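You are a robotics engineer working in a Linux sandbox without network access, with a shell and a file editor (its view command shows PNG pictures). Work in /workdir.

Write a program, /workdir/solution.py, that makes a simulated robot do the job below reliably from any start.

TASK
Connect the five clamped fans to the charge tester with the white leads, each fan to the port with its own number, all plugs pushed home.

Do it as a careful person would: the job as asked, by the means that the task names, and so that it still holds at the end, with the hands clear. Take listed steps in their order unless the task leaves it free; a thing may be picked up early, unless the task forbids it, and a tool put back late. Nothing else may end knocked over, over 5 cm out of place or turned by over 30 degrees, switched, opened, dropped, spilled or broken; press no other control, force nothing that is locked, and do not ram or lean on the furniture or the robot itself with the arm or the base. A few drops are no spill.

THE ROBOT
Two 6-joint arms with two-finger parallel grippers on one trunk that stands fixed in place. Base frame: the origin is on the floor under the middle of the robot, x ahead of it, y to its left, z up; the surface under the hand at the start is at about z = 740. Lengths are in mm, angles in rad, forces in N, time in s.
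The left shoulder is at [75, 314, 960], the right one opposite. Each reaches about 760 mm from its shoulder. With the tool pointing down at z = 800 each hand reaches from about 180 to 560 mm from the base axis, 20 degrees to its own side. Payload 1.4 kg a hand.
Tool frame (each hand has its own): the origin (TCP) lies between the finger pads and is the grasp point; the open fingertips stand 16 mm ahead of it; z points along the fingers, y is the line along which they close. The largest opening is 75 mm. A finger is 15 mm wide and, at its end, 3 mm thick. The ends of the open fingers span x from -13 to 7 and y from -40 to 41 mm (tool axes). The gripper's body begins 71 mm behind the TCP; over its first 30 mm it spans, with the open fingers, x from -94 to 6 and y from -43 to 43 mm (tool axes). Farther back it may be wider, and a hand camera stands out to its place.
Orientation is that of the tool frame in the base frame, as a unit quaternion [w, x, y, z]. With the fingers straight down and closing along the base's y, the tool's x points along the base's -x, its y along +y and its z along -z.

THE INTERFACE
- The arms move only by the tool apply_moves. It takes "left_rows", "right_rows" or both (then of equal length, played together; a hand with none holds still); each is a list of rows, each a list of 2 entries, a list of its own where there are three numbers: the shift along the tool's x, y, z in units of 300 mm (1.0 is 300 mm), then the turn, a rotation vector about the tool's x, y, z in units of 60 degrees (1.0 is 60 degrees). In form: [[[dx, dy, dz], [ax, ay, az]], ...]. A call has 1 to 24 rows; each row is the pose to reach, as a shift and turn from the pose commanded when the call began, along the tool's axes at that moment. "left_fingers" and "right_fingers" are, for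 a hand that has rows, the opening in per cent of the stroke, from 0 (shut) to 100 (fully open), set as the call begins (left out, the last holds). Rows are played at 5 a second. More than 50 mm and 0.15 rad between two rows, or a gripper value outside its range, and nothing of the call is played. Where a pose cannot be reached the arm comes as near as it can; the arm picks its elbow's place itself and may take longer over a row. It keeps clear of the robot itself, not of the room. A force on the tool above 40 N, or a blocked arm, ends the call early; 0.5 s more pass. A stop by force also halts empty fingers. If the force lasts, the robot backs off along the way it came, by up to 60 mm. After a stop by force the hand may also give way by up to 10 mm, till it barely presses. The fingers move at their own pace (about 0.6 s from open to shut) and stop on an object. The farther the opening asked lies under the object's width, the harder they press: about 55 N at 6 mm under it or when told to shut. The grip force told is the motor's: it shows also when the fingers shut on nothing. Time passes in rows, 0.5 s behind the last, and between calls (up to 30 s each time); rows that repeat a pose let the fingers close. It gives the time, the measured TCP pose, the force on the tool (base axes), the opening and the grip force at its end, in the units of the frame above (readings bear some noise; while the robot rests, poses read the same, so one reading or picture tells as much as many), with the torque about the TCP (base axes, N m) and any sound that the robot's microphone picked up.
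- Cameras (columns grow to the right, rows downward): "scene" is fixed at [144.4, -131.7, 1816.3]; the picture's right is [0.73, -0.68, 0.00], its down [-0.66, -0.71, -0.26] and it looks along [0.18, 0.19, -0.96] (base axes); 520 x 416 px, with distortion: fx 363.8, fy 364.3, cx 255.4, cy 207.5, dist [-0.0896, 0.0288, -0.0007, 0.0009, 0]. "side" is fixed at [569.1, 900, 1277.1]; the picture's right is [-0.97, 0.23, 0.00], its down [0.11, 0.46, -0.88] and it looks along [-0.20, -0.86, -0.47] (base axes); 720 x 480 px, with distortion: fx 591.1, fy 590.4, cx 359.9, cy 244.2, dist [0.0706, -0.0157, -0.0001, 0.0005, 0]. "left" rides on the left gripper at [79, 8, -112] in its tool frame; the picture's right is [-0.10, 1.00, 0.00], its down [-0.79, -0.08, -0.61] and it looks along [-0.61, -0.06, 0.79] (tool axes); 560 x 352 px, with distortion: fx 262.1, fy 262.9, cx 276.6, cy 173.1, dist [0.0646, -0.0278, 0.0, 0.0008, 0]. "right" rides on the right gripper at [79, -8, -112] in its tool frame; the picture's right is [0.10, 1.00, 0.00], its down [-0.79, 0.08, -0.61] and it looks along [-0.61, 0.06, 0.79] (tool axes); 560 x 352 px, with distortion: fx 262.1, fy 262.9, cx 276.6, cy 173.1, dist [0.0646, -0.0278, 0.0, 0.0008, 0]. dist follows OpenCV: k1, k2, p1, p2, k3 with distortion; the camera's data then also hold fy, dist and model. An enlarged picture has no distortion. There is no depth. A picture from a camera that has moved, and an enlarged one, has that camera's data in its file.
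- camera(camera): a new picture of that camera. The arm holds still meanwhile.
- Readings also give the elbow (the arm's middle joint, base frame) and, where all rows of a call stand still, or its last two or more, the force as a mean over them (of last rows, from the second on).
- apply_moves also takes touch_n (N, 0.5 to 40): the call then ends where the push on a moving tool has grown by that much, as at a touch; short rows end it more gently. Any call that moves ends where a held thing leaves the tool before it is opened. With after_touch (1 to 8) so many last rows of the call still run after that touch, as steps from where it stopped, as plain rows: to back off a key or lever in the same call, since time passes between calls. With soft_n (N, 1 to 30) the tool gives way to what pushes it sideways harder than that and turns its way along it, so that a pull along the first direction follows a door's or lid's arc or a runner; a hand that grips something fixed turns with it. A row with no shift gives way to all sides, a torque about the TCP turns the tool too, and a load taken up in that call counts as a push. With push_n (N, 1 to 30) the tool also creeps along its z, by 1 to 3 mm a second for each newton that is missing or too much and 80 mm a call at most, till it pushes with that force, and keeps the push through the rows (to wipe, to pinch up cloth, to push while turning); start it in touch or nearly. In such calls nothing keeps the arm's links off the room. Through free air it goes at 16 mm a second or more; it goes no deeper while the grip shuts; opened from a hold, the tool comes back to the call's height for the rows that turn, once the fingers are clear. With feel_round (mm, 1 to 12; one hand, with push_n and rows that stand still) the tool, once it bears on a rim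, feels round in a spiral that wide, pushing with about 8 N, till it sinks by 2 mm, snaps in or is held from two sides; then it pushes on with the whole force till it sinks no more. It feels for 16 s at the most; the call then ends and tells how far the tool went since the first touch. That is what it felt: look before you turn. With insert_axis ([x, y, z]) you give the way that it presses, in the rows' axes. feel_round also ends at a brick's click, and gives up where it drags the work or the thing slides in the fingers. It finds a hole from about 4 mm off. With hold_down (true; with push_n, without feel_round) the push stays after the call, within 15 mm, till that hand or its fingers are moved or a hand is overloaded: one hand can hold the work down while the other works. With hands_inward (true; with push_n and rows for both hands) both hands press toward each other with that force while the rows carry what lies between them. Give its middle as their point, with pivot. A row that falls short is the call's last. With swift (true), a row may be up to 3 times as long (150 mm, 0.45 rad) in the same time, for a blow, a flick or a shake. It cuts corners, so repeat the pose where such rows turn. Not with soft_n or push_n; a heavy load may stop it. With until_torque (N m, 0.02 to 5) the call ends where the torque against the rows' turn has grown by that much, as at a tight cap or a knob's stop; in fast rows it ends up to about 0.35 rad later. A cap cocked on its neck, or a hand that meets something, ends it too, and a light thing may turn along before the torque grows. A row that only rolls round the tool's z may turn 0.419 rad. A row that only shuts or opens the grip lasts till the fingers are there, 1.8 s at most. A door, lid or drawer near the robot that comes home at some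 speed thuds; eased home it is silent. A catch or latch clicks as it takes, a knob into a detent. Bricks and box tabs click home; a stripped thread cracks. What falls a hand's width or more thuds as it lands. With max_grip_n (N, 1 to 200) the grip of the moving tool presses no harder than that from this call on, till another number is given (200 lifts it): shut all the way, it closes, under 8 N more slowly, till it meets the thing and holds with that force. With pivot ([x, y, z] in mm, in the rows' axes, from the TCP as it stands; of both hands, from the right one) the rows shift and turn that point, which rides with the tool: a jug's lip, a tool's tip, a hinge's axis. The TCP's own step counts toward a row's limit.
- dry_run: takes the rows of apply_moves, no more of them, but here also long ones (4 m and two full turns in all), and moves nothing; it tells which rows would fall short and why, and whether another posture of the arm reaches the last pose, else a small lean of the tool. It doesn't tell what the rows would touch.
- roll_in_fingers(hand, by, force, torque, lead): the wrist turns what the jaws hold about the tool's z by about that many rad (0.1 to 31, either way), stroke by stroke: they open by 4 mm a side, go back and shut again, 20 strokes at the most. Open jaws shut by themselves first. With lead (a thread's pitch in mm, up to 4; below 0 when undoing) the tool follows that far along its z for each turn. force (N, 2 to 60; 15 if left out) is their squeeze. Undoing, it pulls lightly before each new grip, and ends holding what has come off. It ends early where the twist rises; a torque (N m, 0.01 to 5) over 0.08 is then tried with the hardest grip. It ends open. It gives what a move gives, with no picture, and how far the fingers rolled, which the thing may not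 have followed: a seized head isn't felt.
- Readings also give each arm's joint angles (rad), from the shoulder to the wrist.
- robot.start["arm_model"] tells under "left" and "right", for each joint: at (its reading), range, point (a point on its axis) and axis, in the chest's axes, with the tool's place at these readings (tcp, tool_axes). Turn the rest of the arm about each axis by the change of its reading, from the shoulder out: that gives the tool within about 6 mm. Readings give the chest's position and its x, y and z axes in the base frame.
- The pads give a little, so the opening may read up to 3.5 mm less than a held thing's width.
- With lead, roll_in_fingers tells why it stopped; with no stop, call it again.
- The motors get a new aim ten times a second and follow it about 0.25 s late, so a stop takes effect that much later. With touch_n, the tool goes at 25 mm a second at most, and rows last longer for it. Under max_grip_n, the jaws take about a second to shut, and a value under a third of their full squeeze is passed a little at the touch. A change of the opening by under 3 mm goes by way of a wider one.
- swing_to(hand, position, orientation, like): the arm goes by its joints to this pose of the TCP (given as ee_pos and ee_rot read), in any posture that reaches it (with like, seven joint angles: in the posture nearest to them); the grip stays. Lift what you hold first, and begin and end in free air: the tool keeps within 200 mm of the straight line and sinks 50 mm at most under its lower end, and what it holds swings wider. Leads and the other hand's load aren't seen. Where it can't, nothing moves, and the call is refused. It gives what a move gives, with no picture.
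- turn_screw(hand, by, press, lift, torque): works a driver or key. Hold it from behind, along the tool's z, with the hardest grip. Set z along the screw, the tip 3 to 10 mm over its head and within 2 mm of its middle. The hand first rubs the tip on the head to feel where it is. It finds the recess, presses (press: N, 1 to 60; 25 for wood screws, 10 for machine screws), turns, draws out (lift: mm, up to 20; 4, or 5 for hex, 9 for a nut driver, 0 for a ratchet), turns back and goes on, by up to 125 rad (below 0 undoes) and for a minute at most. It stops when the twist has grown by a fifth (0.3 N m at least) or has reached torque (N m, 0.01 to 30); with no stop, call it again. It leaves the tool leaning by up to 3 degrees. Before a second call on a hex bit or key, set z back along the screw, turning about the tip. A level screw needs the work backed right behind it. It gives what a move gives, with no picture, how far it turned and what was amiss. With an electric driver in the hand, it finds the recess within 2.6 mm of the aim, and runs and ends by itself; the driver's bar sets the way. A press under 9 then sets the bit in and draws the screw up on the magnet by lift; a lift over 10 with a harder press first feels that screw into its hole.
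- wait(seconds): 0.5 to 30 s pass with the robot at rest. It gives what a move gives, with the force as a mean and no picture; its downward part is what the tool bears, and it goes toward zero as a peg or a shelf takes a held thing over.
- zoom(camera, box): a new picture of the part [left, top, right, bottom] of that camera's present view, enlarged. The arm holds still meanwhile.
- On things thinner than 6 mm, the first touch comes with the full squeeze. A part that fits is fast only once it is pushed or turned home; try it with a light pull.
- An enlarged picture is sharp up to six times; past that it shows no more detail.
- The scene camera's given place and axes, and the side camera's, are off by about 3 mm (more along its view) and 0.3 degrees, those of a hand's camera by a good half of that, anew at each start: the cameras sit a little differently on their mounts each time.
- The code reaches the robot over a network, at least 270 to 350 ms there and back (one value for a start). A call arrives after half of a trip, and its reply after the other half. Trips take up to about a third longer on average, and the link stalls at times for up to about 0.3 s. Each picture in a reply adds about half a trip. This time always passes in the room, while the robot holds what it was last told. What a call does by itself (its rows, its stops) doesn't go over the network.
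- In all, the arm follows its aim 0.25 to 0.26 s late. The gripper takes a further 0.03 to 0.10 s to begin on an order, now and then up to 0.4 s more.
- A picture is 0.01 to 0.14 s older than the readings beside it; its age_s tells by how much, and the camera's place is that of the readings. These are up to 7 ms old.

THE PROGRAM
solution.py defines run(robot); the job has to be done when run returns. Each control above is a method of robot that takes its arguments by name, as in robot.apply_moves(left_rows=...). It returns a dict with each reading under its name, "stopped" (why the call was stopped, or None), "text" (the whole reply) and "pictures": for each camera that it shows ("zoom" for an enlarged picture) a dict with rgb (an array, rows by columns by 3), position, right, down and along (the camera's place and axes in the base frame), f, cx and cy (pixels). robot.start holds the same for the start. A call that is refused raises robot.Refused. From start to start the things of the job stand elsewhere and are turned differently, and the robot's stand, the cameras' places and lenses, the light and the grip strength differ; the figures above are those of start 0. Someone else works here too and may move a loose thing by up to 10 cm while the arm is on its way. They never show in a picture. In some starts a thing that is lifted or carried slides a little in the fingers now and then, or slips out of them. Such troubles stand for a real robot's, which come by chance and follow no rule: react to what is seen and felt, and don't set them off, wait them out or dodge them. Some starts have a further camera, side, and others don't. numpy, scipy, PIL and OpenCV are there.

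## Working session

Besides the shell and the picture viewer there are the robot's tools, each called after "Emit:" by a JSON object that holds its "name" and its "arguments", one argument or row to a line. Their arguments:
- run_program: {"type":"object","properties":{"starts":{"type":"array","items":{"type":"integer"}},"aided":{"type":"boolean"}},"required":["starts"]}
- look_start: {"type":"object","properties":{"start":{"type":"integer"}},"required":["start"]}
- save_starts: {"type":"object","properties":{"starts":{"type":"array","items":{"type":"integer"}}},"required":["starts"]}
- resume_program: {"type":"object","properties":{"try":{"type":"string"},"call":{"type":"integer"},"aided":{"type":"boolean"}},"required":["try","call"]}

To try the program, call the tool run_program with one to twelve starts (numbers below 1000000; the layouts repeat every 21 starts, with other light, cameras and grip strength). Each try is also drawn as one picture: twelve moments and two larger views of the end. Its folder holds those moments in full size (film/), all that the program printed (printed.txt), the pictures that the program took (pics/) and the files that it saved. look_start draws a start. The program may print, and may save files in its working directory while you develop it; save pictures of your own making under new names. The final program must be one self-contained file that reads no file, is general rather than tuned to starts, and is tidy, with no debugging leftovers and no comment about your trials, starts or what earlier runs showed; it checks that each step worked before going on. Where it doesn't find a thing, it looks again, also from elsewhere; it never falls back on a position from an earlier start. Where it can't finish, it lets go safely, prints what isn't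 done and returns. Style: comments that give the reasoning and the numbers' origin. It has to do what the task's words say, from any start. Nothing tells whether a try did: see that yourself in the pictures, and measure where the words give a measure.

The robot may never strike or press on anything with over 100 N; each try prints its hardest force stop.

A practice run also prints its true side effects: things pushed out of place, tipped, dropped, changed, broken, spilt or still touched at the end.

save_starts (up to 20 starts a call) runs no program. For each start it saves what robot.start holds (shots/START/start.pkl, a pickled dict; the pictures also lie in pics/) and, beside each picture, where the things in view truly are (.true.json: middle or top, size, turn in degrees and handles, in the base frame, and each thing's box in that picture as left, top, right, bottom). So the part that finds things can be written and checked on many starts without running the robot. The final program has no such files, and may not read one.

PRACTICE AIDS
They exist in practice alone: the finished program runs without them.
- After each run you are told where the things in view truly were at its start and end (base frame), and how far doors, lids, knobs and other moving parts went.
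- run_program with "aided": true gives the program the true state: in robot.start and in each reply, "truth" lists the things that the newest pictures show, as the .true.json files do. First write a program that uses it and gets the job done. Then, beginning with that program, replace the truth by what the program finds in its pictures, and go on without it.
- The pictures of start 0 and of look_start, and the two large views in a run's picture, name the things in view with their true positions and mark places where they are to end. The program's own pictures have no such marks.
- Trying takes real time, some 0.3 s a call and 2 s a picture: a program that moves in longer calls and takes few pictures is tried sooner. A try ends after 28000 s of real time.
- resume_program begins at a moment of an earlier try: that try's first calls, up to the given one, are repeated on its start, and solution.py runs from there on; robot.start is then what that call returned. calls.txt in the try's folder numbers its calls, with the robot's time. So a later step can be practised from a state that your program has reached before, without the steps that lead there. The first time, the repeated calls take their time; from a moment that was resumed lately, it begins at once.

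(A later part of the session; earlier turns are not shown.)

Emit:
{"name": "run_program", "arguments": {
  "starts": [0,1,3]
}}

```text
start 0: the program ran to its end; ended at 140 s after 126 calls; force stops 0; side effects: none; picture: runs/003_start0/film.png
truly, at the start (base frame, mm): charging lead middle [543.0, 265.0, 742.0]; wide plug middle [603.0, 335.0, 744.0], turned -54.0 degrees; small plug middle [628.0, 301.0, 744.0], turned -54.0 degrees; charging lead middle [449.0, 347.0, 742.0]; wide plug middle [538.0, 374.0, 744.0], turned -86.0 degrees; small plug middle [541.0, 332.0, 744.0], turned -86.0 degrees; charging lead middle [355.0, 238.0, 742.0]; wide plug middle [424.0, 300.0, 744.0], turned -61.0 degrees; small plug middle [444.0, 263.0, 744.0], turned -61.0 degrees; charging lead middle [437.0, -157.0, 757.0]; wide plug middle [464.0, -85.0, 744.0], turned -104.0 degrees; small plug middle [455.0, -125.0, 745.0], turned -104.0 degrees; charging lead middle [521.0, -167.0, 742.0]; wide plug middle [610.0, -195.0, 744.0], turned -121.0 degrees; small plug middle [588.0, -231.0, 744.0], turned -121.0 degrees
truly, at the end (base frame, mm): charging lead middle [543.0, 265.0, 742.0]; wide plug middle [603.0, 335.0, 744.0], turned -54.0 degrees; small plug middle [628.0, 301.0, 744.0], turned -54.0 degrees; charging lead middle [449.0, 347.0, 742.0]; wide plug middle [538.0, 374.0, 744.0], turned -86.0 degrees; small plug middle [541.0, 332.0, 744.0], turned -86.0 degrees; charging lead middle [355.0, 238.0, 742.0]; wide plug middle [424.0, 300.0, 744.0], turned -61.0 degrees; small plug middle [444.0, 263.0, 744.0], turned -61.0 degrees; charging lead middle [437.0, -157.0, 757.0]; wide plug middle [464.0, -85.0, 744.0], turned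 -104.0 degrees; small plug middle [455.0, -125.0, 745.0], turned -104.0 degrees; charging lead middle [521.0, -167.0, 742.0]; wide plug middle [610.0, -195.0, 744.0], turned -121.0 degrees; small plug middle [588.0, -231.0, 744.0], turned -121.0 degrees
F [-3.6 -0.9 -0.5] w 74.9 
go 99.2 cmd [418.15 -67.25 857.74] err [ -6.95  -3.05 -10.24] dq(mrad) [ -5.  32. -18.  43. -12.  26.] F [ 2.   1.3 -0.2] w 74.9 
go 101.2 cmd [ 415.07 -150.55  874.32] err [  0.63   0.05 -11.12] dq(mrad) [  5.  19.  17. -33.  19.  29.] F [ 0.  -0.3  0.4] w 74.9 
go 103.2 cmd [ 452.18 -165.85  890.71] err [-2.48  1.85 -5.91] dq(mrad) [  3.  23. -15.  17. -15. -25.] F [2.4 0.7 0.2] w 74.9 
go 105.2 cmd [444.5  -63.78 843.74] err [5.5  0.08 1.86] dq(mrad) [ -1. -20.  24. -43.   7. -31.] F [-3.5 -0.3 -0.7] w 74.9 
go 107.5 cmd [ 422.49 -145.62  848.05] err [-1.49 -2.68 -8.65] dq(mrad) [  1.  30. -10.   7.  14.  16.] F [3.5 1.6 0.7] w 74.9 
go 109.5 cmd [ 409.9  -102.07  859.46] err [ 4.4  -3.23  2.64] dq(mrad) [ -3. -20.  15. -22.   9. -37.] F [-2.9 -2.1 -1. ] w 74.9 
go 111.9 cmd [ 429.79 -100.71  880.85] err [-3.89 -1.69 -7.75] dq(mrad) [ -7.  26. -12.  20. -25. -29.] F [ 2.8  1.4 -0.5] w 74.9 
go 114.8 cmd [404.21 -76.54 844.23] err [ 2.19 -2.66  4.17] dq(mrad) [ -5. -20.  15. -12.  12.  18.] F [-2.1 -1.2  0. ] w 74.9 
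go 117.0 cmd [ 428.49 -162.4   898.02] err [ -0.49  -2.4  -11.82] dq(mrad) [ -4.  18.  18. -23.  -4. -24.] F [ 0.5 -0.8 -0.7] w 74.9 
go 119.0 cmd [ 465.6  -110.06  894.24] err [ -8.1   -0.94 -10.24] dq(mrad) [ -2.  28. -13.  39. -26. -15.] F [2.6 2.8 0.5] w 74.9 
go 121.5 cmd [ 377.96 -111.09  844.9 ] err [ 0.94 -4.01  2.5 ] dq(mrad) [ -6. -23.  22. -14.  14.   9.] F [-3.  -2.5  0. ] w 74.9 
go 123.9 cmd [458.21 -46.83 883.81] err [-4.01 -0.47 -8.51] dq(mrad) [ -5.  27. -16.  27. -17.  15.] F [2.6 1.9 0.3] w 74.9 
go 125.7 cmd [494.51 -42.4  850.67] err [-4.41  1.6   9.83] dq(mrad) [  2. -23.  -5.  31. -19. -16.] F [0.2 0.  0.5] w 74.9 
go 127.8 cmd [ 435.71 -171.42  857.47] err [ 7.99 -0.98 -3.77] dq(mrad) [ -1.  26. -21. -11.  24.  29.] F [ 2.1  0.  -0.9] w 74.9 
go 130.6 cmd [ 430.92 -113.87  873.77] err [3.28 0.37 4.63] dq(mrad) [ -3. -21.  15. -28.  -9. -37.] F [-2.8 -2.1 -0.2] w 74.9 
go 133.0 cmd [ 393.7  -197.88  895.87] err [ 1.8   0.88 -5.27] dq(mrad) [  6.  26. -15.   3.  21.  44.] F [ 2.5  0.5 -0.5] w 74.9 
go 135.2 cmd [446.99 -88.67 874.91] err [-6.09 -1.03  4.69] dq(mrad) [ -3. -16.  -0.  31. -25. -14.] F [-0.7  0.5  0.3] w 74.9 
go 137.6 cmd [458.36 -71.38 864.55] err [ 1.64 -1.92  5.45] dq(mrad) [ -4. -25.  19. -16.  10.  12.] F [-2.9 -2.4  0.1] w 74.9 
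swing 139.8 cmd [ 290.3 -422.5  961.1] err [ 5.6 -2.4 -0.8] dq(mrad) [  3.  12. -12. -15.  10.  22.] F [1.4 0.8 1.1] w 74.9 
real 74.954904794693

start 1: the program ran to its end; ended at 138 s after 126 calls; force stops 0; side effects: none; picture: runs/003_start1/film.png
truly, at the start (base frame, mm): charging lead middle [401.0, 508.0, 742.0]; wide plug middle [486.0, 545.0, 744.0], turned -79.0 degrees; small plug middle [494.0, 504.0, 744.0], turned -79.0 degrees; charging lead middle [375.0, 427.0, 742.0]; wide plug middle [468.0, 425.0, 744.0], turned -104.0 degrees; small plug middle [457.0, 384.0, 744.0], turned -104.0 degrees; charging lead middle [485.0, 306.0, 742.0]; wide plug middle [578.0, 304.0, 744.0], turned -105.0 degrees; small plug middle [567.0, 263.0, 744.0], turned -105.0 degrees; charging lead middle [461.0, -159.0, 742.0]; wide plug middle [554.0, -183.0, 744.0], turned -126.0 degrees; small plug middle [529.0, -217.0, 744.0], turned -126.0 degrees; charging lead middle [399.0, -292.0, 742.0]; wide plug middle [492.0, -301.0, 744.0], turned -108.0 degrees; small plug middle [479.0, -340.0, 744.0], turned -108.0 degrees
truly, at the end (base frame, mm): charging lead middle [401.0, 508.0, 742.0]; wide plug middle [486.0, 545.0, 744.0], turned -79.0 degrees; small plug middle [494.0, 504.0, 744.0], turned -79.0 degrees; charging lead middle [375.0, 427.0, 742.0]; wide plug middle [468.0, 425.0, 744.0], turned -104.0 degrees; small plug middle [457.0, 384.0, 744.0], turned -104.0 degrees; charging lead middle [485.0, 306.0, 742.0]; wide plug middle [578.0, 304.0, 744.0], turned -105.0 degrees; small plug middle [567.0, 263.0, 744.0], turned -105.0 degrees; charging lead middle [461.0, -159.0, 742.0]; wide plug middle [554.0, -183.0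, 744.0], turned -126.0 degrees; small plug middle [529.0, -217.0, 744.0], turned -126.0 degrees; charging lead middle [399.0, -292.0, 742.0]; wide plug middle [492.0, -301.0, 744.0], turned -108.0 degrees; small plug middle [479.0, -340.0, 744.0], turned -108.0 degrees
-0.6 -0.6] w 75.0 
go 98.7 cmd [418.15 -67.25 857.74] err [-5.85 -4.35 -9.64] dq(mrad) [ -8.  30. -15.  38. -10.  24.] F [ 2.1  0.9 -1. ] w 75.0 
go 100.6 cmd [ 415.07 -150.55  874.32] err [ -0.77  -1.45 -12.62] dq(mrad) [  1.  21.  21. -32.  17.  28.] F [-0.2 -1.1 -1.1] w 75.0 
go 102.6 cmd [ 452.18 -165.85  890.71] err [-4.78  2.55 -5.11] dq(mrad) [  7.  16.  -4.  16. -14. -29.] F [ 2.7  1.2 -0.1] w 75.0 
go 104.7 cmd [444.5  -63.78 843.74] err [ 5.3  -0.12  3.76] dq(mrad) [ -2. -25.  30. -44.   3. -33.] F [-2.6 -1.3 -1. ] w 75.0 
go 106.8 cmd [ 422.49 -145.62  848.05] err [-3.29 -0.48 -6.55] dq(mrad) [ 1. 23. -7. 12. 10. 41.] F [ 1.5  1.2 -0.2] w 75.0 
go 108.8 cmd [ 409.9  -102.07  859.46] err [ 2.9  -4.23  2.74] dq(mrad) [ -6. -22.  23. -22.   9. -40.] F [-2.8 -2.  -0.2] w 75.0 
go 111.1 cmd [ 429.79 -100.71  880.85] err [-3.69 -1.29 -7.45] dq(mrad) [ -5.  30. -17.  23. -23. -29.] F [2.5 1.6 0.5] w 75.0 
go 113.9 cmd [404.21 -76.54 844.23] err [ 0.69 -2.66  2.97] dq(mrad) [ -5. -17.  19. -10.  14.  29.] F [-1.8 -1.8 -1. ] w 75.0 
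go 116.1 cmd [ 428.49 -162.4   898.02] err [ -0.99   0.4  -13.72] dq(mrad) [  2.  23.  20. -28.  -4. -26.] F [-0.2 -0.7 -1.1] w 75.0 
go 118.1 cmd [ 465.6  -110.06  894.24] err [ -6.9   -0.94 -10.84] dq(mrad) [ -3.  30. -12.  34. -24. -17.] F [ 3.9  2.1 -0.1] w 75.0 
go 120.4 cmd [ 377.96 -111.09  844.9 ] err [ 1.84 -2.91  2.1 ] dq(mrad) [ -4. -18.  19. -15.  18.  22.] F [-3.1 -2.2 -0.9] w 75.0 
go 122.7 cmd [458.21 -46.83 883.81] err [-4.51 -0.37 -8.91] dq(mrad) [ -5.  27. -18.  31. -19.  19.] F [2.5 1.4 0.2] w 75.0 
go 124.5 cmd [494.51 -42.4  850.67] err [-3.21  2.2  11.73] dq(mrad) [  2. -25.  -9.  29. -21. -18.] F [ 0.7 -0.3  0.4] w 75.0 
go 126.6 cmd [ 435.71 -171.42  857.47] err [ 6.39  0.72 -4.87] dq(mrad) [  2.  28. -17. -12.  22.  36.] F [1.6 0.2 0. ] w 75.0 
go 129.5 cmd [ 430.92 -113.87  873.77] err [ 3.08 -0.63  4.03] dq(mrad) [ -5. -21.  20. -33.  -6. -38.] F [-3.  -1.8 -0.7] w 75.0 
go 131.8 cmd [ 393.7  -197.88  895.87] err [ 2.8   1.48 -4.57] dq(mrad) [  3.  22. -12.  -2.  16.  45.] F [ 2.2  1.8 -0.1] w 75.0 
go 134.0 cmd [446.99 -88.67 874.91] err [-7.89 -1.93  1.79] dq(mrad) [ -2. -11.   5.  31. -19. -16.] F [-1.  -0.8  0.1] w 75.0 
go 136.2 cmd [458.36 -71.38 864.55] err [ 3.04 -0.42  4.75] dq(mrad) [ -2. -28.  32. -37.  15.  28.] F [-1.6 -1.7  0.5] w 75.0 
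swing 138.3 cmd [ 301.2 -393.6  962. ] err [ 5.4 -2.   0.7] dq(mrad) [  1.   6. -12. -14.   7.  17.] F [ 1.6 -1.   0.1] w 75.0 
real 73.32271575927734

start 3: the program ran to its end; ended at 148 s after 126 calls; force stops 0; side effects: none; picture: runs/003_start3/film.png
truly, at the start (base frame, mm): charging lead middle [446.0, 478.0, 742.0]; wide plug middle [536.0, 497.0, 744.0], turned -91.0 degrees; small plug middle [535.0, 455.0, 744.0], turned -91.0 degrees; charging lead middle [416.0, 307.0, 742.0]; wide plug middle [495.0, 355.0, 744.0], turned -72.0 degrees; small plug middle [508.0, 315.0, 744.0], turned -72.0 degrees; charging lead middle [509.0, 256.0, 742.0]; wide plug middle [579.0, 317.0, 744.0], turned -62.0 degrees; small plug middle [599.0, 280.0, 744.0], turned -62.0 degrees; charging lead middle [499.0, -217.0, 742.0]; wide plug middle [585.0, -183.0, 744.0], turned -81.0 degrees; small plug middle [592.0, -224.0, 744.0], turned -81.0 degrees; charging lead middle [377.0, -314.0, 742.0]; wide plug middle [466.0, -286.0, 744.0], turned -85.0 degrees; small plug middle [469.0, -328.0, 744.0], turned -85.0 degrees
truly, at the end (base frame, mm): charging lead middle [446.0, 478.0, 742.0]; wide plug middle [536.0, 497.0, 744.0], turned -91.0 degrees; small plug middle [535.0, 455.0, 744.0], turned -91.0 degrees; charging lead middle [416.0, 307.0, 742.0]; wide plug middle [495.0, 355.0, 744.0], turned -72.0 degrees; small plug middle [508.0, 315.0, 744.0], turned -72.0 degrees; charging lead middle [509.0, 256.0, 742.0]; wide plug middle [579.0, 317.0, 744.0], turned -62.0 degrees; small plug middle [599.0, 280.0, 744.0], turned -62.0 degrees; charging lead middle [499.0, -217.0, 742.0]; wide plug middle [585.0, -183.0, 744.0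], turned -81.0 degrees; small plug middle [592.0, -224.0, 744.0], turned -81.0 degrees; charging lead middle [377.0, -314.0, 742.0]; wide plug middle [466.0, -286.0, 744.0], turned -85.0 degrees; small plug middle [469.0, -328.0, 744.0], turned -85.0 degrees
 w 75.0 
go 105.4 cmd [418.15 -67.25 857.74] err [ -7.85  -4.25 -10.24] dq(mrad) [ -5.  27.  -9.  36. -10.  24.] F [ 2.2  1.5 -0.4] w 75.0 
go 107.5 cmd [ 415.07 -150.55  874.32] err [  0.03  -0.55 -12.32] dq(mrad) [  3.  19.  20. -36.  17.  26.] F [ 0.1 -0.3 -0.6] w 75.0 
go 109.6 cmd [ 452.18 -165.85  890.71] err [-3.68  1.75 -7.21] dq(mrad) [  4.  24. -10.  19. -11. -28.] F [ 2.7  1.  -0.9] w 75.0 
go 111.7 cmd [444.5  -63.78 843.74] err [6.   1.68 2.46] dq(mrad) [  1. -17.  18. -41.   7. -26.] F [-2.8 -1.  -0.3] w 75.0 
go 114.1 cmd [ 422.49 -145.62  848.05] err [-3.59 -0.78 -7.45] dq(mrad) [  4.  30. -13.  17.  14.  39.] F [ 2.3  1.4 -0.1] w 75.0 
go 116.2 cmd [ 409.9  -102.07  859.46] err [ 4.1  -3.43  3.34] dq(mrad) [ -6. -23.  22. -26.   8. -37.] F [-2.2 -2.  -1.1] w 75.0 
go 118.6 cmd [ 429.79 -100.71  880.85] err [-4.29 -1.69 -6.95] dq(mrad) [ -3.  25. -14.  22. -20. -29.] F [ 2.2  1.2 -0.2] w 75.0 
go 121.5 cmd [404.21 -76.54 844.23] err [ 2.39 -1.76  4.27] dq(mrad) [ -5. -20.  15. -14.  12.  30.] F [-1.8 -2.5 -0.1] w 75.0 
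go 123.9 cmd [ 428.49 -162.4   898.02] err [ -0.79   0.1  -12.02] dq(mrad) [  1.  22.  15. -22.  -6. -22.] F [ 0.5 -0.8 -0.1] w 75.0 
go 126.0 cmd [ 465.6  -110.06  894.24] err [ -8.8   -1.34 -10.04] dq(mrad) [ -2.  24.  -8.  36. -26. -14.] F [2.5 0.9 0.8] w 75.0 
go 128.6 cmd [ 377.96 -111.09  844.9 ] err [ 2.94 -3.91  1.4 ] dq(mrad) [ -6. -22.  24. -25.  19.  11.] F [-2.1 -1.4  0.1] w 75.0 
go 131.2 cmd [458.21 -46.83 883.81] err [-3.01 -1.87 -9.01] dq(mrad) [ -7.  28. -19.  29. -16.  10.] F [ 2.7  1.9 -1.2] w 75.0 
go 133.1 cmd [494.51 -42.4  850.67] err [-3.01  1.3  10.63] dq(mrad) [  2. -19. -16.  39. -17. -16.] F [ 1.4 -0.3  0.7] w 75.0 
go 135.3 cmd [ 435.71 -171.42  857.47] err [ 6.19  0.42 -6.07] dq(mrad) [  2.  30. -15. -16.  24.  32.] F [ 2.4 -0.4  0.2] w 75.0 
go 138.2 cmd [ 430.92 -113.87  873.77] err [ 2.58 -0.63  3.93] dq(mrad) [ -4. -25.  23. -33.  -9. -38.] F [-2.4 -0.7 -0.3] w 75.0 
go 140.9 cmd [ 393.7  -197.88  895.87] err [ 1.9   1.48 -5.77] dq(mrad) [  6.  26. -14.   2.  11.  27.] F [ 2.4  1.9 -0.3] w 75.0 
go 143.2 cmd [446.99 -88.67 874.91] err [-6.99 -1.23  5.29] dq(mrad) [ -0. -20.   4.  28. -19. -14.] F [-0.1  1.1 -0.4] w 75.0 
go 145.5 cmd [458.36 -71.38 864.55] err [5.24 0.18 4.25] dq(mrad) [ -4. -21.  23. -39.  13.  25.] F [-2.  -1.  -0.8] w 75.0 
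swing 147.8 cmd [ 285.9 -424.7 1008.7] err [ 6.3 -2.8  0.6] dq(mrad) [  2.   6. -14. -18.   9.  19.] F [ 0.2 -0.1  0. ] w 75.0 
real 76.09461951255798
```

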